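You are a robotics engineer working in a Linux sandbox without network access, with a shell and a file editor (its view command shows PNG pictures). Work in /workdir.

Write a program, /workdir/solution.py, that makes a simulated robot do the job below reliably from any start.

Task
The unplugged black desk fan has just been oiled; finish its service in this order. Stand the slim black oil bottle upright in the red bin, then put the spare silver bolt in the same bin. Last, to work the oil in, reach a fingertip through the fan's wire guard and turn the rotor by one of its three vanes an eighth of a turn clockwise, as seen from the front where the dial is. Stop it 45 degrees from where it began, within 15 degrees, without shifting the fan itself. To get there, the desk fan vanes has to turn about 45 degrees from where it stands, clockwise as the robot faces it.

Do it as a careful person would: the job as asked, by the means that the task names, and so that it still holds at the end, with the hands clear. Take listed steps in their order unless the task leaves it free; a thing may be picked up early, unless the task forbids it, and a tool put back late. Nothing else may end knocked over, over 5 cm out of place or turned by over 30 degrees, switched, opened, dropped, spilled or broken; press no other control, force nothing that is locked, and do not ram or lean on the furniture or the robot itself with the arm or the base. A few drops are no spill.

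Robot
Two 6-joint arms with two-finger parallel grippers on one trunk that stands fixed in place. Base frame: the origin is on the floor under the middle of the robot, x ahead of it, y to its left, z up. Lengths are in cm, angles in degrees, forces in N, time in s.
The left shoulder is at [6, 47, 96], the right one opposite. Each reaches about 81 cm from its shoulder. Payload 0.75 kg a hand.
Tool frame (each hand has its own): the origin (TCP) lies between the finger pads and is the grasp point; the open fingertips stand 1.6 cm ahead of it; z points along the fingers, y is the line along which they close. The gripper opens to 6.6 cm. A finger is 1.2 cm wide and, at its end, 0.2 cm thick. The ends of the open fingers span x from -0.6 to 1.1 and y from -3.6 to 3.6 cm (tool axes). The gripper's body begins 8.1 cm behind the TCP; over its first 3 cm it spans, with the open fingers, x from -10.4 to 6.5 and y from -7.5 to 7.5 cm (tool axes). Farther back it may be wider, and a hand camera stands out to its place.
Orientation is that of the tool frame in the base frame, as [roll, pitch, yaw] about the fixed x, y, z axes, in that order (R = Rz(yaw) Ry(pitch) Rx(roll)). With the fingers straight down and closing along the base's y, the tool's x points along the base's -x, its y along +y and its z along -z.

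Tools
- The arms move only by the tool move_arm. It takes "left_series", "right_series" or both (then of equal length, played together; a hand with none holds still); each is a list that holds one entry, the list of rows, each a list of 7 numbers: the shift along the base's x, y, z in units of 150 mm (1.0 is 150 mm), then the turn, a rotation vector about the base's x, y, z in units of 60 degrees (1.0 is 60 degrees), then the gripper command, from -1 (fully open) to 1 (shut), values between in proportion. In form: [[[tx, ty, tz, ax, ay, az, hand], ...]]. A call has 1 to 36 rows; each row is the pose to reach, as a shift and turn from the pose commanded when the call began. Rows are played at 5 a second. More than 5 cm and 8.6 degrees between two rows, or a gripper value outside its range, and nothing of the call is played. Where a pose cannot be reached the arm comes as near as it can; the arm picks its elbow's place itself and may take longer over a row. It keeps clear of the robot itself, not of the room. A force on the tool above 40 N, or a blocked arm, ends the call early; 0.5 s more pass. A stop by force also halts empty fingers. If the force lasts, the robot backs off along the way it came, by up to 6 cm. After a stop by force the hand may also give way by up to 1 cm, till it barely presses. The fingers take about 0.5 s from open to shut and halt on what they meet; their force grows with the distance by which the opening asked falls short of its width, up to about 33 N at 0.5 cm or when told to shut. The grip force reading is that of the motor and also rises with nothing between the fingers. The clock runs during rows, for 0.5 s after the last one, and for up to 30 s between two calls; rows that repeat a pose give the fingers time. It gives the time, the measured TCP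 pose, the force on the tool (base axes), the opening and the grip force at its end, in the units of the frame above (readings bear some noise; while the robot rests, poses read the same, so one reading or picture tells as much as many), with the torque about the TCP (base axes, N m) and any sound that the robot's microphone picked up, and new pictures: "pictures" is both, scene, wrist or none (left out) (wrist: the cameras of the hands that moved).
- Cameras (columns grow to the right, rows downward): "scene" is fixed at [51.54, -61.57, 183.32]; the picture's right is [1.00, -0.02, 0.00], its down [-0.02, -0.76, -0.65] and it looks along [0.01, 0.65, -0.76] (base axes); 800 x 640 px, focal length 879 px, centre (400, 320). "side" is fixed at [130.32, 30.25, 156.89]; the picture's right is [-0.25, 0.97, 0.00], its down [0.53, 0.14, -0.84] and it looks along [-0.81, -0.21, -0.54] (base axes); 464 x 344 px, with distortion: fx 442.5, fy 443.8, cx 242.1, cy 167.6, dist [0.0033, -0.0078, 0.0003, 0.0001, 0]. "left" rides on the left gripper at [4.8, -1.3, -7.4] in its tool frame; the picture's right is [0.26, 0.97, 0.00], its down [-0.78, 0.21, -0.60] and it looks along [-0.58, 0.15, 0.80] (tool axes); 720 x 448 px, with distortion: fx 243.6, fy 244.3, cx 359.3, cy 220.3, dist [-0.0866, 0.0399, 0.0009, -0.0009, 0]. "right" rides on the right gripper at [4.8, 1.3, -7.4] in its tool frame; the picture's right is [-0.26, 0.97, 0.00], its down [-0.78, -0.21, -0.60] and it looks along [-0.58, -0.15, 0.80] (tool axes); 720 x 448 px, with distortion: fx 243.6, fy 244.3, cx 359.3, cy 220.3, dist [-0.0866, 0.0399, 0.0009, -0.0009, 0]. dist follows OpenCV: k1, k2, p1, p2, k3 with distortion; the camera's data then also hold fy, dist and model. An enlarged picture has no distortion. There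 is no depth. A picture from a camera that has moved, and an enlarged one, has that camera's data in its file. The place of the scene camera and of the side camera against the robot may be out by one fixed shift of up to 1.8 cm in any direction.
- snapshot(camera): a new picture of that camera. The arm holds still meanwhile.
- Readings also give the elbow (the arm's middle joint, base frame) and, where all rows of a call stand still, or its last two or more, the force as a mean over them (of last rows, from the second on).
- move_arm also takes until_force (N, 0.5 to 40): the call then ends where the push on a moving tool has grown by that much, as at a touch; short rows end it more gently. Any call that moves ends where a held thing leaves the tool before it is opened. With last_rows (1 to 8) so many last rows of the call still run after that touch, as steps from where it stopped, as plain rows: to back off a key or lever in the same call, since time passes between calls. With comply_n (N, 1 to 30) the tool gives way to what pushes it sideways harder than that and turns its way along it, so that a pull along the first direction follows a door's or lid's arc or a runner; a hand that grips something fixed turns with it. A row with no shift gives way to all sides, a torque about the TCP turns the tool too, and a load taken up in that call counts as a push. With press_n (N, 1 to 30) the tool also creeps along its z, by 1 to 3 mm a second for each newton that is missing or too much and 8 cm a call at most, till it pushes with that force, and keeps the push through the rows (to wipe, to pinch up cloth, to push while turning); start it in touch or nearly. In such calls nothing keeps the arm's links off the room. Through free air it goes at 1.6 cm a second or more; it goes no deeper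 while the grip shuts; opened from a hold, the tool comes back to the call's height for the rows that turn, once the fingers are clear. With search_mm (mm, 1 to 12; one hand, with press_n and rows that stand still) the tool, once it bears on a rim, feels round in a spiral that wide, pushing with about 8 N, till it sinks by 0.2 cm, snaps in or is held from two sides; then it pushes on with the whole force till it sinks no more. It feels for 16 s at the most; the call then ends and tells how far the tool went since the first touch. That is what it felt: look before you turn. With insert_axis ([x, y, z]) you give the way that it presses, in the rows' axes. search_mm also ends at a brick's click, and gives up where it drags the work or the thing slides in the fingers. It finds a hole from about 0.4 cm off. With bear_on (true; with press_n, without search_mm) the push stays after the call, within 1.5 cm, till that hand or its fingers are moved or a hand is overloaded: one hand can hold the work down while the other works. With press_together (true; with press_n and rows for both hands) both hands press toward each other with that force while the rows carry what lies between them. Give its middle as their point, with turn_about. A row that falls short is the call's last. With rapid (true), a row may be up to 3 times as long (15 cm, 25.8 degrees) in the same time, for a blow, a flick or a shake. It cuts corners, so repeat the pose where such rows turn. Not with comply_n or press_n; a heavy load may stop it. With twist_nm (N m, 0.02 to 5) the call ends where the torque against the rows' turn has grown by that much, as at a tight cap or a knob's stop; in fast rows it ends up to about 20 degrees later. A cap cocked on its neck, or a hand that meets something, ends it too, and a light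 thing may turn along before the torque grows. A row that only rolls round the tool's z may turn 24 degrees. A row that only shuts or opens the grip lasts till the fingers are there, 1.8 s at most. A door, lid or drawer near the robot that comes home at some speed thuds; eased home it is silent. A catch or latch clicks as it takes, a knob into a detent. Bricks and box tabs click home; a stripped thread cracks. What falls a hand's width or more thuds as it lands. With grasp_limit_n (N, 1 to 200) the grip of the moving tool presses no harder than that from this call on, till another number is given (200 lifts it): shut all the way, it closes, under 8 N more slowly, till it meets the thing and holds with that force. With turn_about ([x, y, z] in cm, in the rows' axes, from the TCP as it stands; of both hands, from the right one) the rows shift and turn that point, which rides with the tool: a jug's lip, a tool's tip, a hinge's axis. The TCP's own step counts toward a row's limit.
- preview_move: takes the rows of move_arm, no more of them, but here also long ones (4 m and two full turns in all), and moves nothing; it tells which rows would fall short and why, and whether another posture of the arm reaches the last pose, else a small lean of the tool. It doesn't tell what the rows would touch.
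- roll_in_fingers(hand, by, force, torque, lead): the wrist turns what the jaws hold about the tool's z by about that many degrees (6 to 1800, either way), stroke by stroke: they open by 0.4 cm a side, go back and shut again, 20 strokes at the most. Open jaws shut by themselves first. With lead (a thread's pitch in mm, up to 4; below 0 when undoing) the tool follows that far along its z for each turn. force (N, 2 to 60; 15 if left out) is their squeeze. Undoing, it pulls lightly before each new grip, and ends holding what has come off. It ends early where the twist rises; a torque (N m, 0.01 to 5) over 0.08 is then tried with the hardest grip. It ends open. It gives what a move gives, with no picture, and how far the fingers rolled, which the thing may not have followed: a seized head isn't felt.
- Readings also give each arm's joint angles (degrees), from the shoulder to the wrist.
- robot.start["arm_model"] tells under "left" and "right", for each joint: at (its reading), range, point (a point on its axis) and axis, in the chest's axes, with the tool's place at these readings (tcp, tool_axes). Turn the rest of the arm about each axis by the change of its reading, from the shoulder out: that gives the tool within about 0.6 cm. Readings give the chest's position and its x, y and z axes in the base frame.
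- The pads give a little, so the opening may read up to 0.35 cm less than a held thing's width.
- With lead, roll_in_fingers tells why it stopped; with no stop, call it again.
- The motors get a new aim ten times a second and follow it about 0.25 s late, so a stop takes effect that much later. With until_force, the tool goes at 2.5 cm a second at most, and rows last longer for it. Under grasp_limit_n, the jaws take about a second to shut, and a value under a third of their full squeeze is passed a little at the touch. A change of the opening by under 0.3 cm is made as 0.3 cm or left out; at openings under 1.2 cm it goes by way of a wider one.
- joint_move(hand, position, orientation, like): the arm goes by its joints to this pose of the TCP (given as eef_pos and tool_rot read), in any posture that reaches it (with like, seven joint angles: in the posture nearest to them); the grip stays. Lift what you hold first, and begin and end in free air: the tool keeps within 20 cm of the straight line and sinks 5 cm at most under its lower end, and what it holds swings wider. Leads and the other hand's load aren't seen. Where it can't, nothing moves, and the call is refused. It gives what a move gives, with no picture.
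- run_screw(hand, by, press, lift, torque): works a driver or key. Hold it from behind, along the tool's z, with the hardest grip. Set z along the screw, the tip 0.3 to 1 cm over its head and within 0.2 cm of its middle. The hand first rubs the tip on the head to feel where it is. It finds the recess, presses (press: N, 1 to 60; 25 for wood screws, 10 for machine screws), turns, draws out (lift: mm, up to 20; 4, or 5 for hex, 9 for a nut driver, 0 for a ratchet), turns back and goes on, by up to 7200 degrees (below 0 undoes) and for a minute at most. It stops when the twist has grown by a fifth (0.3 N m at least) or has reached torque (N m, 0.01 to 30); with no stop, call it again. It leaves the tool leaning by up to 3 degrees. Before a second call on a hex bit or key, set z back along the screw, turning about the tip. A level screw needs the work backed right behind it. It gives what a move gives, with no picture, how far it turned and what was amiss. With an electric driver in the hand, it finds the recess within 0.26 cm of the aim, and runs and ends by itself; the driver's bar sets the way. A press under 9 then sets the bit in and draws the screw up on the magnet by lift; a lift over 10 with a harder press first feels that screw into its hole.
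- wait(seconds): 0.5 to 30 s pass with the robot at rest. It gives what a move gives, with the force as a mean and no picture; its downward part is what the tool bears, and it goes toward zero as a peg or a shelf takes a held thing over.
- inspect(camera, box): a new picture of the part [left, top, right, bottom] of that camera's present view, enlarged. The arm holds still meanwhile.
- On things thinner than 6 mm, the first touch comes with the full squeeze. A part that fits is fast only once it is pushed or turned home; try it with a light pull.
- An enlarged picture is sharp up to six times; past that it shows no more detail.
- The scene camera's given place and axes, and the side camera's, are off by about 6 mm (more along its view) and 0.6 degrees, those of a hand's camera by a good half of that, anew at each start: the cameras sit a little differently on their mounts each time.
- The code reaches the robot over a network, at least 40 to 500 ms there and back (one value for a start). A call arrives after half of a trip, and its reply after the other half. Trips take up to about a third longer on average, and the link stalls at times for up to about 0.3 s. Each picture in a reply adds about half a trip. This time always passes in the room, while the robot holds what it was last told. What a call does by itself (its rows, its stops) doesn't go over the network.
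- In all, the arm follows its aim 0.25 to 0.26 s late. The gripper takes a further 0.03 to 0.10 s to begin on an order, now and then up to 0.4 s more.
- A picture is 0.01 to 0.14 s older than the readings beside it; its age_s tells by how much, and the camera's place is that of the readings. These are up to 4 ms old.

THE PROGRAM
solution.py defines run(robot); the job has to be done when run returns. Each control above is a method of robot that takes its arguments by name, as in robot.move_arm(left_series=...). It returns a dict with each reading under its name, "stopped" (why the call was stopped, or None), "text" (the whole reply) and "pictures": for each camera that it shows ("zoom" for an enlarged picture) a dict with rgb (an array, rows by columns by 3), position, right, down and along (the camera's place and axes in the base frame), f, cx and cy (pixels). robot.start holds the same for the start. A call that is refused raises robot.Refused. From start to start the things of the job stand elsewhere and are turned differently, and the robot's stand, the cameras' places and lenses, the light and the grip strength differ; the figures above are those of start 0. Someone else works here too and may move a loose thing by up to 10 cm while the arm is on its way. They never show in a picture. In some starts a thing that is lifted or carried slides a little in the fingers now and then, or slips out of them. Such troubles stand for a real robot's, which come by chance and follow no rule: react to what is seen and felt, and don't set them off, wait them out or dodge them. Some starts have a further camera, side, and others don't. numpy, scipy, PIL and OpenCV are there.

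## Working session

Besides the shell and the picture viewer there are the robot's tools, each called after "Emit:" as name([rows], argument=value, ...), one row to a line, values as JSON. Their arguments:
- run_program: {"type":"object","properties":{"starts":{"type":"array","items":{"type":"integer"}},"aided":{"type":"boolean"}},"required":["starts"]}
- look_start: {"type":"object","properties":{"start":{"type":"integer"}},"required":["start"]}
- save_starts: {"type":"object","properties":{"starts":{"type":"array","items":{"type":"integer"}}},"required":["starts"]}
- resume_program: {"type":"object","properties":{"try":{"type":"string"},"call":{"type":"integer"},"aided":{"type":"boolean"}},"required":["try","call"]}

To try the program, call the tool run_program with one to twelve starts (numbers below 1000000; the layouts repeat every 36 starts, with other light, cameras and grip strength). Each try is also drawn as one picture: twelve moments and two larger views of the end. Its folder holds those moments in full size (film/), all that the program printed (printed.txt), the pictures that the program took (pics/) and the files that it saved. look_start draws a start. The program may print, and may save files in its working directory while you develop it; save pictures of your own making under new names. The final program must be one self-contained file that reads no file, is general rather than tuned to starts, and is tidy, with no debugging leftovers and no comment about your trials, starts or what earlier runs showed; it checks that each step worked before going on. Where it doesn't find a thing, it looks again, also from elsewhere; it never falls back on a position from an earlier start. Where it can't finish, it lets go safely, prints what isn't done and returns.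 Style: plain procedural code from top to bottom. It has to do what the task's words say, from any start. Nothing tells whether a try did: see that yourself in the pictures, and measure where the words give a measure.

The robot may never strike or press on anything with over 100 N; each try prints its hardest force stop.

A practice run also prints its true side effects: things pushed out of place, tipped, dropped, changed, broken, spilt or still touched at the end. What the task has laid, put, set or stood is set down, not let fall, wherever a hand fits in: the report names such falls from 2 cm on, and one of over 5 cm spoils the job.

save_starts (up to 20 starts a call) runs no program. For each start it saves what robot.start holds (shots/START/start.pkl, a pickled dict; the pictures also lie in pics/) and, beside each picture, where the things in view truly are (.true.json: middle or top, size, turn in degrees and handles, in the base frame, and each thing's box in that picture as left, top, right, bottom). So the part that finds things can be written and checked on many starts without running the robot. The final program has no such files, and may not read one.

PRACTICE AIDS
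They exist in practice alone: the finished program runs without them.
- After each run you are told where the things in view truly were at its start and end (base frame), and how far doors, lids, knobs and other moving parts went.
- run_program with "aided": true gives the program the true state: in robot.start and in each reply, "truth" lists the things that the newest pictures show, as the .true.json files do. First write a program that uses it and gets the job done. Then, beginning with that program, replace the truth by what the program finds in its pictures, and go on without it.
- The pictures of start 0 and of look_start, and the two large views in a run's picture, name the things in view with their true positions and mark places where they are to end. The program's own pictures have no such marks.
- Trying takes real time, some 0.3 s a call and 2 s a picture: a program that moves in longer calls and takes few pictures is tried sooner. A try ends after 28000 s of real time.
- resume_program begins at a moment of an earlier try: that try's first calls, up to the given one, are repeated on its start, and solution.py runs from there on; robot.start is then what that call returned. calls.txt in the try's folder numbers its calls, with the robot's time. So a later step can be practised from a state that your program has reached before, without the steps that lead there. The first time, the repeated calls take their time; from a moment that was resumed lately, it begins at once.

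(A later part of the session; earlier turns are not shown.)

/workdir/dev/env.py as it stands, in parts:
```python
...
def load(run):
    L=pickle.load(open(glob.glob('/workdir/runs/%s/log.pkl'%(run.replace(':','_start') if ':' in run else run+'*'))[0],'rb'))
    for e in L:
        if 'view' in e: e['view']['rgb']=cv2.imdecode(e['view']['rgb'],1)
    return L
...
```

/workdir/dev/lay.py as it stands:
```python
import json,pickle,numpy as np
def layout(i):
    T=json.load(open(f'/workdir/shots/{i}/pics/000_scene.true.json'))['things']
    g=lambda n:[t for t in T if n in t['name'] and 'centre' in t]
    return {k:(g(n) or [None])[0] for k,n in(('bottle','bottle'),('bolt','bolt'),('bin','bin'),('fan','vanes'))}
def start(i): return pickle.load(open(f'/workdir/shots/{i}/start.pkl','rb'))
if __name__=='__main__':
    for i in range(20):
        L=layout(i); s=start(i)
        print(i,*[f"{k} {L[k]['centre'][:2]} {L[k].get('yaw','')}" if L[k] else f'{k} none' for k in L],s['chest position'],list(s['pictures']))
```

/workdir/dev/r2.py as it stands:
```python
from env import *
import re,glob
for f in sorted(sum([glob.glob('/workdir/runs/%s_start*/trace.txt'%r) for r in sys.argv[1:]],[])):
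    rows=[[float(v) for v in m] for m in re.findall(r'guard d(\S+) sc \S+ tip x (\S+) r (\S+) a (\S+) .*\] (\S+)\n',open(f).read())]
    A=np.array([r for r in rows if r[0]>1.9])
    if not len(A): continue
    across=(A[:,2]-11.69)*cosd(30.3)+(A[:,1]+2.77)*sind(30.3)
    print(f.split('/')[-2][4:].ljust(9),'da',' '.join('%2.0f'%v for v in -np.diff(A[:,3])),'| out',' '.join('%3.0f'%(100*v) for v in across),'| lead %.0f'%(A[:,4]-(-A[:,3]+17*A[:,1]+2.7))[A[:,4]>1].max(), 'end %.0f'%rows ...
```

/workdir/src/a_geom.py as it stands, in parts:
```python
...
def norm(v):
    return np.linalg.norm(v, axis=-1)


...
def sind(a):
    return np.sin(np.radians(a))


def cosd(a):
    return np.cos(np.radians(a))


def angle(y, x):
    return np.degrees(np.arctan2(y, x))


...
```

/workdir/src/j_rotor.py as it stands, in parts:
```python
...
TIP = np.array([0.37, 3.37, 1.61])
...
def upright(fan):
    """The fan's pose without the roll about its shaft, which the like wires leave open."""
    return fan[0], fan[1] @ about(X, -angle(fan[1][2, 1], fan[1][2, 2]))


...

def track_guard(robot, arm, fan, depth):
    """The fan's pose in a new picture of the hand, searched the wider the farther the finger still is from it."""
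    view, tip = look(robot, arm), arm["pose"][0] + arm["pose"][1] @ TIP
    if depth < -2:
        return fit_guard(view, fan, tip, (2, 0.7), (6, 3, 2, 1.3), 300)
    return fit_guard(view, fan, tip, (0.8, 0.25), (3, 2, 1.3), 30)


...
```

```bash
cd /workdir; for r in runs/029_start*; do echo "$r: $(grep -E 'watch|PUT|SOUND|STOP|PICK|touch|still.*False|None' $r/trace.txt | sed -E 's/^\[[0-9]+ [0-9]+s\] *//; s/watch \[[^]]*\]/W/; s/PUT (bottle|bolt) \[[^]]*\] w .*/P/; s/PICK (bottle|bolt) \(.*w/K\1/; s/touch (\S+) .*/t\1/; s/STOP (.{60}).*/STOP \1/' | tr '\n' '|' | cut -c1-520)"; done; cd dev; python r2.py 029
```

```text
runs/029_start123: Kbottle 3.25|t0.0|P|Kbottle 3.33|W d[-0.4  0.4 -0.1] tilt 0 w 3.33|t-0.02|P|t0.28|Kbolt 0.84|STOP stopped in row 6 (right hand): the held thing left the tool;|PUT bolt None w 0.0|t0.45|Kbolt 0.84|t-0.09|P|t0.1|Kbolt 0.84|W d[-0.5  0.4  0. ] tilt 62 w 0.84|t0.22|P|
runs/029_start158: Kbottle 3.28|t-0.0|P|Kbottle 3.12|W d[ 0.2 -0.2 -0.2] tilt 0 w 3.12|t-0.09|P|t0.36|Kbolt 0.82|t-0.16|P|t1.17|STOP stopped in row 6 (right hand): the held thing left the tool;|PICK bolt None w 2.42|t0.48|Kbolt 0.86|W d[-0.3 -0.  -0.1] tilt 93 w 0.86|tNone|P|
runs/029_start160: Kbottle 3.28|W d[-0.4  0.7 -0.1] tilt 1 w 3.28|t-0.1|P|t0.41|Kbolt 0.84|t-0.25|P|t0.34|Kbolt 0.84|W d[-0.4  0.9 -0.2] tilt 3 w 0.84|tNone|P|
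runs/029_start194: find foot None   0.08 0.00|Kbottle 3.18|W d[-0.2 -0.5 -0.2] tilt 0 w 3.18|t-0.19|P|t0.42|Kbolt 0.81|t-0.18|P|t0.47|Kbolt 0.85|W d[-0.2 -0.2 -0. ] tilt 71 w 0.81|STOP stopped in row 1 (left hand): the force on the tool passed i|t0.05|P|
runs/029_start197: Kbottle 3.25|t0.06|P|Kbottle 3.28|W d[ 0.5 -0.   0.1] tilt 0 w 3.28|t0.09|P|t0.08|Kbolt 0.84|t0.0|P|t0.08|Kbolt 0.82|W d[0.3 0.1 0.1] tilt 22 w 0.84|t0.12|P|
runs/029_start234: Kbottle 3.15|W d[ 0.2  0.8 -0. ] tilt 2 w 3.15|t-0.1|P|t0.06|Kbolt 0.84|t-0.19|P|t0.46|Kbolt 0.84|W d[-0.4  0.7 -0.1] tilt 67 w 0.84|tNone|P|
runs/029_start264: Kbottle 3.28|W d[-0.1 -0.1  0. ] tilt 0 w 3.28|t0.09|P|t0.02|Kbolt 0.82|t-0.07|P|still bolt False [53.7  2.2 85.8] d[-9.   0.6 -0.1] moved [0. 0. 0.] -0.10|PICK bolt None w 3.35|t0.78|Kbolt 0.82|W d[-0.1 -0.4 -0. ] tilt 26 w 0.82|t0.17|P|
runs/029_start269: Kbottle 3.28|t0.14|P|Kbottle 3.21|W d[0.5 0.1 1.3] tilt 8 w 3.21|t1.38|P|t0.12|Kbolt 0.84|t-0.01|P|still bolt False [52.4 -3.1 85.8] d[-1.6  8.7 -0.1] moved [0. 0. 0.] -0.09|PICK bolt None w 3.4|t0.55|Kbolt 0.84|t-0.23|P|t0.29|Kbolt 0.84|W d[ 0.3  0.1 -0. ] tilt 19 w 0.84|t0.22|P|
runs/029_start299: Kbottle 3.26|t0.07|P|Kbottle 3.2|W d[ 1.4 -0.2 -0. ] tilt 1 w 3.2|t0.04|P|t0.78|Kbolt 0.83|t0.15|P|t0.3|Kbolt 0.83|W d[ 1.  -0.1  0.1] tilt 60 w 0.83|tNone|P|
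runs/029_start306: Kbottle 3.28|W d[ 0.1  0.8 -0.2] tilt 1 w 3.28|t-0.21|P|t0.03|Kbolt 0.84|t-0.2|P|t0.37|Kbolt 0.84|W d[-0.3  0.7 -0.1] tilt 5 w 0.84|tNone|P|
runs/029_start360: Kbottle 3.24|W d[ 0.3 -0.2 -0. ] tilt 0 w 3.24|t-0.03|P|t0.58|Kbolt 0.82|t-0.02|P|t0.28|Kbolt 0.86|W d[ 0.4 -0.5 -0.1] tilt 17 w 0.86|tNone|P|
runs/029_start81: Kbottle 3.22|t-0.01|P|Kbottle 3.25|W d[ 0.7 -0.6 -0. ] tilt 1 w 3.25|t0.01|P|t0.59|Kbolt 0.84|t-0.11|P|still bolt False [53.1 -0.9 85.8] d[ 1.   6.1 -0.1] moved [0. 0. 0.] -0.09|PICK bolt None w 3.35|t0.75|Kbolt 0.84|t-0.25|P|t0.41|Kbolt 0.84|W d[ 0.5 -0.7 -0. ] tilt 13 w 0.84|tNone|P|
start123  da  4  6  6  6  7  5  7  7  4  6  6  6 | out   7  -0   3   2 -15 -12   7  20  32   6 -20  10   5 | lead 1 end 43
start158  da  5  6  6  7  5  5  6  2  9  4  7  5 | out  11  30  12  25 -22 -11  -6  41  53  -2 -22  22  15 | lead 10 end 46
start160  da  4  7  5  6  5  5  7  5  6  4  6  6 | out   9   8  14  26 -17  -7   4  27  33  -3  -6  -6  24 | lead 1 end 46
start194  da  5  4  7  5  7  5  6  6  5  4  6  5 | out   1  29  11  -1  -3 -21  -5  29  19  21 -11 -13  16 | lead 2 end 45
start197  da  6  6  5  6  5  8  6  6  5  5  6  6 | out -14  36   6   4 -17  -2  11  30  13   7 -11  22  21 | lead 2 end 45
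start234  da  4  5  6  5  6  5  7  6  6  5  5  4 | out  15  12  -3   4 -15 -27  12   3  15  14   7  -7  -0 | lead 1 end 42
start264  da  5  5  5  8  6  6  5  7  5  6  4  6 | out  12   7  11  -9  -3  -8   0  20  20   7  -3  15  27 | lead 4 end 44
start269  da  5  6  5  7  5  6  6  7  5  4  6  6 | out   5  -0  -2   9   0   5   0  -4   2  -2 -15   4  22 | lead 2 end 46
start299  da  1  8  6  7  9  3  7  6  5  6  7  3 | out   2  12   4  -3 -24 -26 -19   1  12  -6   6  -9  -4 | lead 1 end 44
start306  da  5  4  8  5  6  7  4  8  5  7  4  3 | out -12   6  15   7 -12 -16   2  -0   5   6  -5  14  -5 | lead 0 end 44
start360  da  5  4  6  7  6  7  4  6  5  6  7  4 | out   7  20  -0  -6 -16 -18   4  23  14   6 -26 -10  26 | lead 1 end 46
start81   da  8  5  3  7  6  5  7  5  6  6  5  5 | out  16   5  24  -1  -9 -15  -3  27  16  -1 -19  -2  -3 | lead 2 end 44
```

```bash
cat /tmp/s2.txt | sed 's/ a-\?[0-9]\.[0-9]//g' | cut -c1-200
```

```text
20 bott:l 0.9 / 0.3 | bolt:r> 0.9 / 0.8 | bolt:l 1.1 / 0.7
21 bott:l 0.9 / 0.5 | bolt:r> 1.0 / 0.9 | bolt:l 1.8 / 1.0
22 bott:l 0.9 / 0.4 | bolt:r> 1.1 / 0.9 | bolt:l 2.0 / 1.5
23 bott:r> 0.5 / 0.4 | bott:l 0.9 / 0.6 | bolt:r> 1.1 / 0.9 | bolt:l 2.2 / 1.7
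24 bott:l 0.6 / 0.1 | bolt:r> 1.2 / 0.9 | bolt:l 1.1 / 0.7
25 bott:r> 0.6 / 0.5 | bott:l 0.6 / 0.2 | bolt:r> 1.2 / 1.0 | bolt:l 1.6 / 0.8
26 bott:r> 0.6 / 0.5 | bott:l 1.4 / 0.9 | bolt:r> 0.9 / 0.8 | bolt:r> 2.4 / 0.8 | bolt:r> 2.4 / 0.8 | bolt:l 3.2 / 2.0
27 bott:l 0.8 / 0.5 | bolt:r> 1.0 / 0.9 | bolt:l 1.9 / 1.5
28 bott:r> 0.5 / 0.4 | bott:l 0.5 / 0.3 | bolt:r> 1.1 / 0.9 | bolt:l 1.3 / 0.9
29 bott:r> 0.6 / 0.5 | bott:l 0.6 / 0.2 | bolt:r> 1.4 / 1.3 | bolt:l 1.7 / 0.7
30 bott:l 0.6 / 0.2 | bolt:r> 1.2 / 1.0 | bolt:l 1.5 / 0.8
31 bott:l 1.0 / 0.7 | bolt:r> 1.0 / 0.9 | bolt:l 3.0 / 1.8
32 bott:r> 0.6 / 0.4 | bott:l 0.7 / 0.4 | bolt:r> 1.3 / 0.8 | bolt:l 2.0 / 1.6
33 bott:l 0.9 / 0.3 | bolt:r> 1.1 / 0.9 | bolt:l 1.5 / 0.8
34 bott:l 0.9 / 0.3 | bolt:r> 1.0 / 0.9 | bolt:l 1.0 / 0.6
35 bott:l 0.3 / 0.2 | bolt:r> 1.0 / 0.9 | bolt:l 1.1 / 0.9
36 bott:l 0.9 / 0.2 | bolt:r> 1.3 / 1.2 | bolt:l 1.5 / 0.7
37 bott:l 0.9 / 0.3 | bolt:r> 1.2 / 0.9 | bolt:l 1.1 / 0.6
38 bott:l 0.3 / 0.1 | bolt:r> 1.1 / 0.8 | bolt:l 1.1 / 0.7
39 bott:l 0.9 / 0.3 | bolt:r> 1.0 / 0.9 | bolt:l 1.1 / 0.7
40 bott:l 0.4 / 0.3 | bolt:r> 1.4 / 0.8 | bolt:l 1.7 / 1.3
41 bott:r> 0.7 / 0.3 | bott:l 0.6 / 0.3 | bolt:r> 1.0 / 0.9 | bolt:l 1.8 / 1.1
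42 bott:r> 0.8 / 0.5 | bott:l 1.0 / 0.5 | bolt:r> 1.3 / 1.0 | bolt:r> 3.2 / 1.0 | bolt:r> 2.2 / 1.0 | bolt:l 3.1 / 2.3
43 bott:r 0.7 / 0.3 | bolt:r> 1.6 / 1.5 | bolt:l 3.1 / 1.6
44 bott:l 0.4 / 0.3 | bolt:r> 1.6 / 0.9 | bolt:l 1.4 / 1.0
45 bott:r> 0.8 / 0.6 | bott:l 1.0 / 0.4 | bolt:r> 1.7 / 1.2 | bolt:l 2.3 / 1.5
46 bott:l 0.8 / 0.3 | bolt:r> 1.0 / 0.9 | bolt:l 1.3 / 0.8
47 bott:l 0.5 / 0.3 | bolt:r> 1.0 / 0.9 | bolt:l 1.9 / 1.1
48 bott:r> 0.6 / 0.5 | bott:l 0.6 / 0.2 | bolt:r> 1.4 / 1.0 | bolt:l 1.3 / 0.8
49 bott:r> 0.6 / 0.4 | bott:l 0.6 / 0.2 | bolt:r> 1.1 / 1.0 | bolt:l 1.3 / 0.7
50 bott:r> 0.7 / 0.6 | bott:l 0.9 / 0.3 | bolt:r> 1.5 / 1.4 | bolt:l 2.3 / 1.3
51 bott:l 0.8 / 0.6 | bolt:r> 1.1 / 0.9 | bolt:l 2.0 / 1.6
52 bott:l 0.9 / 0.3 | bolt:r> 1.5 / 1.1 | bolt:l 1.5 / 0.8
53 bott:l 1.0 / 0.4 | bolt:r> 1.0 / 0.8 | bolt:l 1.9 / 1.4
54 bott:r> 0.7 / 0.4 | bott:l 0.6 / 0.3 | bolt:r> 1.0 / 0.8 | bolt:l 1.8 / 1.4
55 bott:l 0.5 / 0.2 | bolt:r> 1.3 / 0.9 | bolt:l 1.2 / 0.7
56 bott:r> 0.8 / 0.5 | bott:l 1.0 / 0.6 | bolt:r> 1.1 / 1.1 | bolt:l 2.8 / 2.2
57 bott:r> 0.6 / 0.4 | bott:l 0.7 / 0.4 | bolt:r> 1.0 / 0.9 | bolt:r> 2.3 / 0.9 | bolt:l 2.5 / 1.9
58 bott:l 0.2 / 0.1 | bolt:r> 0.9 / 0.9 | bolt:l 1.0 / 0.6
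59 bott:r> 0.5 / 0.4 | bott:l 0.4 / 0.2 | bolt:r> 0.9 / 0.9 | bolt:l 1.3 / 0.9
60 bott:l 0.3 / 0.1 | bolt:r> 1.2 / 0.9 | bolt:l 1.2 / 0.9
61 bott:l 0.3 / 0.2 | bolt:r> 1.5 / 1.0 | bolt:l 1.2 / 0.7
62 bott:l 0.7 / 0.3 | bolt:r> 1.4 / 0.9 | bolt:l 1.7 / 1.0
63 bott:r> 0.5 / 0.4 | bott:l 0.4 / 0.2 | bolt:r> 0.9 / 0.9 | bolt:l 1.4 / 0.9
64 bott:l 0.5 / 0.4 | bolt:r> 1.0 / 0.8 | bolt:l 1.5 / 1.2
65 bott:r> 0.6 / 0.6 | bott:l 0.9 / 0.5 | bolt:r> 1.7 / 1.2 | bolt:l 2.4 / 1.7
66 bott:r> 0.5 / 0.4 | bott:l 0.6 / 0.4 | bolt:r> 0.9 / 0.8 | bolt:l 2.1 / 1.3
67 bott:r> 0.8 / 0.7 | bott:l 1.0 / 0.4 | bolt:r> 1.3 / 1.2 | bolt:l 2.3 / 1.2
68 bott:l 0.5 / 0.2 | bolt:r> 1.0 / 0.8 | bolt:l 1.1 / 0.7
69 bott:r> 0.6 / 0.4 | bott:l 0.6 / 0.4 | bolt:r> 1.2 / 0.9 | bolt:l 2.0 / 1.4
70 bott:r> 0.8 / 0.4 | bott:l 0.5 / 0.2 | bolt:r> 1.1 / 1.0 | bolt:l 1.2 / 0.7
71 bott:r> 0.6 / 0.4 | bott:l 0.3 / 0.1 | bolt:r> 1.0 / 1.0 | bolt:l 1.2 / 0.7
72 bott:r> 0.7 / 0.6 | bott:l 1.4 / 0.9 | bolt:r> 1.2 / 1.1 | bolt:l 2.6 / 1.9
73 bott:l 1.0 / 0.3 | bolt:r> 1.0 / 0.8 | bolt:l 1.4 / 0.6
74 bott:r> 0.6 / 0.4 | bott:l 0.8 / 0.6 | bolt:r> 1.0 / 0.9 | bolt:r> 2.5 / 0.9 | bolt:l 2.8 / 1.8
75 bott:l 0.6 / 0.3 | bolt:r> 1.2 / 0.8 | bolt:l 1.4 / 1.1
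76 bott:r> 0.6 / 0.5 | bott:l 0.6 / 0.2 | bolt:r> 1.5 / 1.3 | bolt:l 1.5 / 0.8
77 bott:r> 0.6 / 0.5 | bott:l 0.9 / 0.6 | bolt:r> 1.2 / 1.1 | bolt:l 2.8 / 1.9
78 bott:r> 0.7 / 0.4 | bott:l 0.3 / 0.1 | bolt:r> 1.1 / 0.8 | bolt:l 1.0 / 0.6
79 bott:r> 0.6 / 0.5 | bott:l 0.6 / 0.2 | bolt:r> 1.3 / 1.2 | bolt:l 1.6 / 0.8
80 bott:l 0.8 / 0.5 | bolt:r> 1.1 / 0.9 | bolt:r> 2.3 / 0.9 | bolt:l 3.0 / 1.8
81 bott:r> 0.7 / 0.6 | bott:l 0.8 / 0.3 | bolt:r> 1.5 / 1.4 | bolt:l 2.7 / 1.7
82 bott:r> 0.6 / 0.4 | bott:l 1.0 / 0.6 | bolt:r> 0.9 / 0.8 | bolt:l 2.7 / 2.1
83 bott:r> 0.7 / 0.6 | bott:l 0.8 / 0.3 | bolt:r> 1.3 / 1.3 | bolt:l 2.2 / 1.1
84 bott:l 0.8 / 0.2 | bolt:r> 1.0 / 0.8 | bolt:l 1.0 / 0.7
```

```bash
cd /workdir; cat > dev/r3.py <<'EOF'
from env import *
import glob
for d in sorted(glob.glob('/workdir/runs/%s_start*'%sys.argv[1])):
    run=d.split('/')[-1].replace('_start',':'); L=[e for e in load(run) if e['tag']=='track_guard' and e['depth']>1.9]
    rows=[]
    for e in L:
        p,R=e['arms']['right']['pose']; o=[]
        for fan in (e['fan0'],e['fan']):
            Q=(p+R@TIP-fan[0])@upright(fan)[1]; a=angle(Q[2],-Q[1])
            o.append((norm(Q[1:])-11.76-.12*cosd(12*a))*cosd(30.3)+(Q[0]+2.77)*sind(30.3))
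        rows.append((a,o[0],o[1]-o[0]))
    A=np.array(rows); print(run.ljust(8),'servo',' '.join('%3.0f'%(100*v) for v in A[:,1]),' jump',' '.join('%3.0f'%(100*v) for v in A[:,2]))
print(A[:,0].round())
EOF
cd dev; python r3.py 029; grep -E "STOP|touch|watch|plan bolt|PUT" ../runs/029_start194/trace.txt | tail -8 | cut -c1-330; grep -E "touch|watch|plan bolt|PUT|pinch|PICK|STOP" ../runs/029_start158/trace.txt | tail -14 | cut -c1-200
```

```text
029:123  servo  -8  -5 -15  -7  -4 -17  -7   7  27   4  -7 -13 -14  jump   8  -9   3   5  -7   2   1  -2   2   4 -12  11   3
029:158  servo   4  19   4  26 -14 -20 -20  25  41   6 -18  11  -8  jump   1  -4  -3  -1  -6   2  -2   4   4  -4  -6  -3   8
029:160  servo   3 -10  -1  24  -4 -11  -5  11  22  -6  -7 -10  -4  jump  -1   4   2  -2  -8   3  -3   1   5   7   3  -6  11
029:194  servo  -9  15   1  -8   6 -19 -12   4   9  24  -6 -21  -5  jump   4  -1  -6   4  -5  -3  -5   9   3  -1  -1   0   4
029:197  servo -18  12  -4   8  -3  -7  -2  10   2  12  -4  -1   7  jump  -1   9  -3  -7 -10   4  -3   6   8  -2  -8  10  -1
029:234  servo   6  -6 -16  -6  -6 -18  -1 -11   8  16  -1 -14 -17  jump   3   3  -3   5  -6  -9   4  -2   1   3  10  -1   1
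029:264  servo   8  -7  -4  -9  -4 -10 -16  10   5  11  -6   4   6  jump  -3  -3   0  -5   5  -2   2  -5  12  -0   3   1   5
029:269  servo   2 -13 -16   9  11  -4 -11 -20 -10   6 -10  -9  -5  jump  -2  -2  -0  -2  -8   7  -3   0  10  -3  -3   2  11
029:299  servo   1   6  -1 -13 -23 -30 -31 -18   2  -4   7 -24 -21  jump   1   4 -11  -2   2   1   2   4   6   1   0   2   1
029:306  servo -13  -5  -1  -4  -3 -15 -15  -9  -5  11   3  -8 -16  jump  -2  -1   1   5  -6   1   4  -7   4  -2  -8  13  -3
029:360  servo  -6  -0  -6  -7  -7 -17 -21  26   5  -4 -13 -24   5  jump   6   5 -10  -3  -4  -5  10 -18   4  14 -13   1   5
029:81   servo   2  -7   5  -2 -11 -11 -14   6  16   3 -11 -21 -19  jump  10  -4   8  -3   6  -7  -3   7  -6   0  -8   8  -0
[  9.   0.  -5.  -8. -15. -21. -26. -33. -38. -43. -49. -54. -59.]
[134 326s]  plan bolt left direct 2.73 [  -1.2   29.3   -6.7   12.3   -2.7   -2.6    0.2   35.1   -4.6 -148. ]
[134 326s]  plan bolt right relay 2.62 [  0.2  36.6   1.9 -78.4  52.9   1.9   0.   36.1   0.9 -92.6]
[147 364s]  touch 0.47 off [ 0.4 -0.3  0.9] tips z 85.74 [-13.2, 11.1, -0.2] w 3.37
[151 369s]  plan bolt left direct 1.71 [   0.5    9.4   -8.7 -142.5    2.5   -1.8    0.    43.9   -1.   149.9]
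[157 378s]  watch [64.2  6.3 97.6] d[-0.2 -0.2 -0. ] tilt 71 w 0.81
[158 382s] STOP stopped in row 1 (left hand): the force on the tool passed its limit at 40 N (the readings are from after the stop); the commanded pose is now the measured one time_s: 381.6 left_eef_pos: [63.64, 6.97, 98.09] left_tool_rot: [151.1, -36.5, 5.7] left_wrist_force: [-14.7, 8.6, -5.9] left_ft_torque: [-0.16, -0.36, 0.
[185 402s]  touch 0.05 off [ 0.2 -0.1  0.1] tips z 88.21 [-23.5, 15.5, -1.3] w 0.81
[188 407s] PUT bolt [64.4  6.  88.3] w 2.44
[162 372s]  plan bolt right relay 2.44 [   0.1   35.4    3.3 -167.3   52.9    2.4    0.    37.     2.6  -94.1]
[174 411s]  touch 1.17 off [0.1 0.1 1.3] tips z 85.46 [-8.0, -9.6, -4.7] w 3.39
[176 413s]  pinch [ 0.1  0.1 -0.7] tips z 85.35 roll -0.58 w 1.48
[178 416s] STOP stopped in row 6 (right hand): the held thing left the tool; the commanded pose is now the measured one time_s: 416.5 left_eef_pos: [37.46, 19.29, 116.88] left_tool_rot: [-177.9, 30.4,
[182 423s] PICK bolt None w 2.42
[188 432s]  plan bolt left direct 3.51 [  -1.2   27.5    6.1   26.1   -2.6   -5.     0.7   31.1   -7.8 -160.8]
[188 432s]  plan bolt right relay 3.06 [-0.9 40.3 -2.  56.5 52.8  1.6  0.  37.1 -0.1 90.9]
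[201 470s]  touch 0.48 off [ 0.4 -0.4  0.5] tips z 85.31 [13.9, -13.9, 5.6] w 3.39
[203 472s]  pinch [-0.3  0.  -0. ] tips z 85.33 roll 0.06 w 1.52
[205 475s] PICK bolt (array([-0.2,  0. ,  1.7]), 'ax 151') w 0.86
[205 475s]  plan bolt left direct 2.96 [  -1.1   67.9  -12.3 -180.    -2.8   -2.2    0.4   36.9   -3.1 -145.9]
[211 485s]  watch [63.3 11.3 97.8] d[-0.3 -0.  -0.1] tilt 93 w 0.86
[238 511s]  touch None off [ 0.3 -0.2  0.2] tips z 88.64 [-19.5, 10.7, -3.4] w 0.86
[241 516s] PUT bolt [63.9 11.1 88.7] w 2.46
```

```bash
cd /workdir; ls; wc -l src/*; cat mk.sh; cat src/a_geom* src/b_arm* src/c_cam*
```

```text
__pycache__
dev
mk.sh
mont.py
old
ov.py
pics
runs
shots
solution.py
src
start0
tr.py
v
  102 src/a_geom.py
  110 src/b_arm.py
  130 src/c_cam.py
   67 src/d_fan.py
  151 src/e_things.py
  192 src/f_plan.py
  130 src/g_look.py
   67 src/h_true.py
  181 src/i_carry.py
  107 src/j_rotor.py
   27 src/z_run.py
 1264 total
#!/bin/bash
# builds solution.py; with an argument, appends that dev file
cd /workdir; cat src/[a-z]_*.py $@ > solution.py; python3 -m py_compile solution.py && wc -l solution.py
"""Finish the service of the desk fan: bottle into the bin, bolt into the bin, rotor turned by 45 degrees.

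Lengths are in cm and angles in degrees. A pose is a pair (position, rotation matrix).
"""
import cv2
import numpy as np
from scipy.optimize import least_squares
from scipy.spatial.transform import Rotation

X, Y, Z = np.eye(3)
OPEN = 6.6


class Trouble(Exception):
    """A step cannot be finished."""


# ---------------------------------------------------------------- geometry

def norm(v):
    return np.linalg.norm(v, axis=-1)


def unit(v):
    v = np.asarray(v, float)
    return v / norm(v)[..., None]


def sind(a):
    return np.sin(np.radians(a))


def cosd(a):
    return np.cos(np.radians(a))


def angle(y, x):
    return np.degrees(np.arctan2(y, x))


def wrap(a, period=360):
    return (a + period / 2) % period - period / 2


def turn(vector):
    """Rotation matrices of rotation vectors."""
    vector = np.asarray(vector, float)
    return Rotation.from_rotvec(vector.reshape(-1, 3), degrees=True).as_matrix().reshape(*vector.shape, 3)


def about(axis, a):
    return turn(np.multiply.outer(a, axis))


def turn_vector(R):
    return Rotation.from_matrix(R).as_rotvec(degrees=True)


def heading(a):
    return np.stack([cosd(a), sind(a), 0 * np.asarray(a)], -1)


def segment(a, b, count):
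    """Points along a straight edge, and its direction at each."""
    a, b = np.array(a, float), np.array(b, float)
    return a + (np.arange(count)[:, None] + 0.5) / count * (b - a), np.tile(unit(b - a), (count, 1))


def joined(parts):
    return [np.concatenate(column) for column in zip(*parts)]


def placed(points, p, R):
    """Points of a thing's own frame at one or many poses."""
    return points @ np.swapaxes(R, -1, -2) + p[..., None, :]


def raised(pose, up):
    return pose[0] + np.multiply.outer(up, Z + 0 * pose[0]), pose[1]


def search(cost, middle, span, count, rounds=40, promise=None):
    """Parameters within 'span' of 'middle' that have the least cost, and that cost (differential evolution).
    With a quick measure of 'promise', it begins from the best of ten times as many guesses."""
    random = np.random.default_rng(0)
    low, high = np.subtract(middle, span), np.add(middle, span)
    x = random.uniform(low, high, (10 * count if promise else count, len(low)))
    if promise:
        x = x[np.argsort(-np.concatenate([promise(x[k:k + 10000]) for k in range(0, len(x), 10000)]))[:count]]
    x[0] = middle
    costs = np.concatenate([cost(x[k:k + 1000]) for k in range(0, count, 1000)])
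    for _ in range(rounds):
        order = np.argsort(costs)[:100]
        x, costs = x[order], costs[order]
        leader, a, b = (x[random.integers(top, size=len(x))] for top in (15, len(x), len(x)))
        trial = np.clip(x + random.uniform(0.3, 0.9, (len(x), 1)) * (leader - x + a - b), low, high)
        trial_costs = cost(trial)
        better = trial_costs < costs
        x[better], costs[better] = trial[better], trial_costs[better]
    return x[np.argmin(costs)], costs.min()


# ---------------------------------------------------------------- arms

def make_arm(start, hand):
    """An arm's dimensions and its state. 'offset' and 'shift' make the readings of its joints and of its place true;
    'lag' is how far each joint rests from its aim after rising and after falling."""
    model = start["arm_model"][hand]
    point = np.array(model["point"])
    upper = point[3] - point[1]
    sign = np.sign(model["axis"][0][2])
    signs = np.array([sign, 1, 1, sign, 1, sign])
    arm = dict(hand=hand, shoulder=point[1] + start["chest position"], upper=norm(upper),
               fore=norm(point[5] - point[3]), tool=norm(model["tcp"] - point[5]),
               crank=angle(np.hypot(*upper[:2]) * np.sign(upper[0]), upper[2]) - model["at"][1],
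               limits=np.sort(np.delete(model["range"], 2, 0) * signs[:, None]).T,
               offset=np.zeros(6), shift=np.zeros(3),
               lag=np.array([[-0.16, 0, 0.2, -0.2, 0.05, -0.22], [0.16, 2.3, 1.25, 0.2, 0.55, 0.22]]),
               way=np.zeros(6), opening=start[hand + "_width"])
    take_reading(arm, start)
    arm["aim"] = arm["q"]
    return arm


def take_reading(arm, reply):
    p, rotation, joints, arm["width"] = (reply[arm["hand"] + key] for key in ("_eef_pos", "_tool_rot", "_joint angles", "_width"))
    R = Rotation.from_euler("xyz", rotation, degrees=True).as_matrix()
    arm["q"] = inverse(arm, p + arm["shift"], R, 1 if joints[5] > 0 else -1) + arm["offset"]
    arm["pose"] = linkage(arm, arm["q"])[2:]


def linkage(arm, q):
    """Elbow, wrist, tool point and tool rotation at joint angles q."""
    waist = about(Z, q[..., 0])
    fore = waist @ about(Y, q[..., 1] + q[..., 2])
    elbow = arm["shoulder"] + arm["upper"] * (waist @ about(Y, q[..., 1] + arm["crank"]))[..., 2]
    wrist = elbow + arm["fore"] * fore[..., 2]
    R = fore @ about(Z, q[..., 3]) @ about(Y, q[..., 4]) @ about(Z, q[..., 5])
    return elbow, wrist, wrist + arm["tool"] * R[..., 2], R


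def inverse(arm, p, R, branch=1):
    """Joint angles for tool poses, elbow up. Beyond reach the elbow comes out bent the wrong way."""
    d = p - arm["tool"] * R[..., 2] - arm["shoulder"]
    a, b = arm["upper"], arm["fore"]
    short = ((a + b) ** 2 - norm(d) ** 2) / (2 * a * b)
    bend = np.sign(short) * np.degrees(np.arccos(np.maximum(1 - np.abs(short), -1)))
    waist = angle(d[..., 1], d[..., 0])
    lean = angle(norm(d[..., :2]), d[..., 2]) - angle(b * sind(bend), a + b * cosd(bend))
    W = np.swapaxes(about(Z, waist) @ about(Y, lean + bend), -1, -2) @ R
    return np.stack([waist, lean - arm["crank"], bend + arm["crank"],
                     angle(branch * W[..., 1, 2], branch * W[..., 0, 2]),
                     branch * np.degrees(np.arccos(np.clip(W[..., 2, 2], -1, 1))),
                     angle(branch * W[..., 2, 1], -branch * W[..., 2, 0])], -1)


def joint_margin(arm, q):
    """Degrees left to the joint limits, to a straight elbow and to a straight wrist."""
    q = q - arm["offset"]
    to_limit = np.minimum(q - arm["limits"][0], arm["limits"][1] - q).min(-1) - 4
    return np.minimum(to_limit, np.minimum(q[..., 2] - arm["crank"] - 26, q[..., 4] - 10))


def grip_command(arm):
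    return float(np.clip(1 - 2 * arm["opening"] / OPEN, -1, 1))


def play(robot, arm, path, opening=None, hold=0, learn=0.7, ease=False):
    """Run through a list of joint angles, aiming past each joint's dead band so that the tool gets there."""
    hand, before = arm["hand"], arm["q"]
    arm["opening"] = arm["opening"] if opening is None else opening
    aims, way, last = [arm["aim"]], np.zeros(6), arm["q"]
    lag = arm["lag"].mean(0) if ease else arm["q"] - arm["aim"]
    for q in path:
        moves = np.abs(q - last) > 0.04
        way = np.where(moves, np.sign(q - last), way)
        lag = np.where(way > 0, arm["lag"][0], np.where(way < 0, arm["lag"][1], lag))
        last = np.where(moves, q, last)
        _, _, p, R = linkage(arm, np.array([aims[-1], last - lag]))
        count = int(max(norm(p[1] - p[0]) / 4, norm(turn_vector(R[1] @ R[0].T)) / 7.5)) + 1
        aims += list(np.linspace(aims[-1], last - lag, count + 1)[1:])
    aims += [aims[-1]] * hold
    for first in range(0, len(aims) - 1, 36):
        _, _, p, R = linkage(arm, np.array(aims[first:first + 37]) - arm["offset"])
        rows = np.column_stack([(p[1:] - p[0]) / 15, turn_vector(R[1:] @ R[0].T) / 60, [grip_command(arm)] * (len(p) - 1)])
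        reply = robot.move_arm(**{hand + "_series": [rows.tolist()]})
        take_reading(arm, reply)
        if reply["stopped"] or "out of reach" in reply["text"]:
            arm["aim"], arm["way"] = arm["q"] - arm["lag"].mean(0), np.zeros(6)
            return False
    arm["aim"] = aims[-1]
    miss = np.clip(arm["q"] - last, -1.5, 1.5) * np.abs(way)
    reversed_nearby = (way * arm["way"] < 0) & (np.abs(arm["q"] - before).max() < 6)
    arm["lag"] += learn * miss * [(way > 0) | ~reversed_nearby, (way < 0) | ~reversed_nearby]
    arm["lag"][1] = np.maximum(arm["lag"][1], arm["lag"][0] + 0.1)
    arm["way"] = np.where(way != 0, way, arm["way"])
    return True


def straight(arm, start, goal, step):
    """Joint angles along the straight way between two tool poses."""
    shift, swing = goal[0] - start[0], turn_vector(goal[1] @ start[1].T)
    count = int(max(norm(shift) / step, norm(swing) / (2.5 * step))) + 1
    share = np.arange(1, count + 1)[:, None] / count
    return inverse(arm, start[0] + share * shift, turn(share * swing) @ start[1])


def move(robot, arm, goal, step=2.0, **options):
    """Go straight to a tool pose. Friction alone can cause a stop by force, so the move is taken up once more."""
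    return any(play(robot, arm, straight(arm, arm["pose"], goal, step), **options) for _ in range(2))


# ---------------------------------------------------------------- cameras and edge fitting

AXES = ("right", "down", "along")
BINS = 12


def project(picture, points):
    d = np.asarray(points, float) - picture["position"]
    depth = np.maximum(d @ picture["along"], 0.3)
    x, y = d @ picture["right"] / depth, d @ picture["down"] / depth
    k1, k2, p1, p2, _ = picture.get("dist", np.zeros(5))
    r = np.minimum(x * x + y * y, 4)
    radial = 1 + k1 * r + k2 * r * r
    x, y = x * radial + 2 * p1 * x * y + p2 * (r + 2 * x * x), y * radial + p1 * (r + 2 * y * y) + 2 * p2 * x * y
    return np.stack([picture["f"] * x + picture["cx"], picture.get("fy", picture["f"]) * y + picture["cy"]], -1)


def carried(camera, p, R):
    """The camera after its frame has been turned by R and shifted by p."""
    return {**camera, "position": R @ camera["position"] + p, **{k: R @ camera[k] for k in AXES}}


def edge_maps(rgb, mask):
    """Edge strength, freed of contrast, in one map for each direction."""
    image = cv2.GaussianBlur(np.sqrt(rgb.astype(np.float32) + 4), (0, 0), 0.7)
    gx, gy = cv2.Sobel(image, -1, 1, 0) / 8, cv2.Sobel(image, -1, 0, 1) / 8
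    xx, yy, xy = (gx * gx).mean(2), (gy * gy).mean(2), (gx * gy).mean(2)
    energy = xx + yy + 1e-9
    strength = mask * energy / (cv2.GaussianBlur(energy, (0, 0), 2.5) + 4 * np.percentile(energy, 20) + 0.002)
    return [(strength * (0.5 + 0.5 * ((xx - yy) * cosd(a) + 2 * xy * sind(a)) / energy) ** 6).astype(np.float32)
            for a in np.arange(BINS) * 360 / BINS]


def edge_field(maps, blur):
    around = (2 * int(3 * blur + 4) + 1,) * 2
    field = np.array([cv2.GaussianBlur(m, (0, 0), blur) - 0.6 * cv2.blur(m, around) for m in maps])
    field[:, [0, -1]] = 0
    return field * np.float32(np.hypot(blur, 1))


def edge_response(field, pixels, normals):
    height = field.shape[1]
    layer = np.round(angle(normals[..., 1], normals[..., 0]) * BINS / 180) % BINS
    u, v = pixels[..., 0] - 0.5, np.clip(pixels[..., 1] - 0.5, 0, height - 1) + layer * height
    return cv2.remap(field.reshape(BINS * height, -1), u.astype(np.float32), v.astype(np.float32), cv2.INTER_LINEAR)


def edge_pixels(picture, points, tangents):
    pixels = project(picture, points)
    along = unit(project(picture, points + 0.01 * tangents) - pixels + 1e-12)
    return pixels, along[..., ::-1] * [-1, 1]


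def fit_edges(picture, model, spread, blurs, starts=100, mask=1):
    """Parameters, near zero by 'spread', that lay model(parameters) = (points, tangents, weights) on the edges."""
    spread, size = np.array(spread, float), len(spread)
    trials = np.random.default_rng(0).normal(size=(starts, size))
    trials[0] = best = np.zeros(size)
    maps = edge_maps(picture["rgb"], mask)
    for blur in blurs:
        field = edge_field(maps, blur)
        points, tangents, weights = model(best * spread)
        pixels, normals = edge_pixels(picture, points, tangents)
        slope = np.stack([100 * (project(picture, model((best + 0.01 * e) * spread)[0]) - pixels)
                          for e in np.eye(size)], -1)
        across = np.einsum("pk,pkn->pn", normals, slope)
        products = (across[:, :, None] * across[:, None]).reshape(len(points), -1)
        prior = weights.sum() / 300
        for _ in range(10):
            places = pixels + ((trials - best) @ slope.reshape(-1, size).T).reshape(len(trials), -1, 2)
            here, ahead, behind = [weights * edge_response(field, places + k * normals, normals) for k in (0, 0.5, -0.5)]
            curvature = ((np.maximum(here, 0) + 0.03 * weights) @ products).reshape(-1, size, size) / (blur * blur + 1)
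            pull = (ahead - behind) @ across - prior * trials
            trials = trials + np.linalg.solve(curvature + prior * np.eye(size), pull[..., None])[..., 0]
        scores = here.sum(1) - 0.5 * prior * (trials ** 2).sum(1)
        trials = trials[np.argsort(-scores)[:max(3, len(trials) // 3)]]
        best = trials[0]
    return best * spread, scores.max() / weights.sum()


# ---------------------------------------------------------------- hand cameras

FINGER_EDGES = [((0.86, 0, 1.62), (-0.11, 0, 1.6), 12), ((0.86, 0.18, 1.62), (1.72, 2.08, -2.7), 30),
                ((-0.11, -0.02, 1.6), (-2.4, 0.62, -4.68), 30), ((0.24, 0.17, -0.13), (-1.69, 0.7, -5.52), 15),
                ((-1.69, 0.7, -5.52), (0.29, 0.73, -5.51), 10), ((0.24, 0.17, -0.13), (0.82, 0.49, -3.2), 10)]
FINGER_HULLS = [[(1, -0.2, 1.8), (-0.3, -0.2, 1.8), (1, 0.3, 1.8), (-2.8, 0.4, -5.5), (2.1, 2.7, -3.7),
                 (2.1, 0.5, -3.7), (-2, 3, -5.5)],
                [(2.1, 2.7, -3.7), (2.1, 0.5, -3.7), (3.3, 0.6, -4.6), (3.3, 3, -4.6), (3.3, 0.6, -6), (2.5, 3, -6),
                 (-2.8, 0.4, -5.5), (-2, 3, -6)]]


def find_mount(arm, picture):
    """Find the hand camera's true place on the tool from the fingers in its picture."""
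    p, R = arm["pose"]
    camera = carried(picture, -R.T @ p, R.T)
    points, tangents = joined([segment(*edge) for edge in FINGER_EDGES])
    points = points + Y * arm["width"] / 2
    points, tangents = [np.r_[v, v * [1, -1, 1]] for v in (points, tangents)]
    eye = camera["position"]

    def model(x):
        return (points - eye) @ turn(x[:3]).T + eye + x[3:], tangents, np.ones(len(points))

    x, _ = fit_edges(camera, model, [0.35, 0.35, 0.35, 0.4, 0.3, 0.45], (8, 4, 2, 1))
    back = turn(-x[:3])
    arm["mount"] = {"position": eye - back @ x[3:], **{k: back @ camera[k] for k in AXES}}


def tool_view(arm, picture):
    """A hand camera's picture with its true place on the tool, and a mask of what the fingers leave free."""
    view = {**picture, **arm["mount"], "free": np.ones(picture["rgb"].shape[:2], np.uint8)}
    for hull in FINGER_HULLS:
        for side in (-1, 1):
            outline = project(view, (hull + Y * arm["width"] / 2) * [1, side, 1])
            cv2.fillConvexPoly(view["free"], cv2.convexHull(outline.astype(np.int32)), 0)
    return view


def take_picture(robot, arm):
    """Let the arm settle and take a picture with its camera, in the tool frame."""
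    reply = robot.move_arm(**{arm["hand"] + "_series": [[[0] * 6 + [grip_command(arm)]]]}, pictures="wrist")
    take_reading(arm, reply)
    return tool_view(arm, reply["pictures"][arm["hand"]])


def look(robot, arm):
    view = take_picture(robot, arm)
    return carried(view, *arm["pose"])
```

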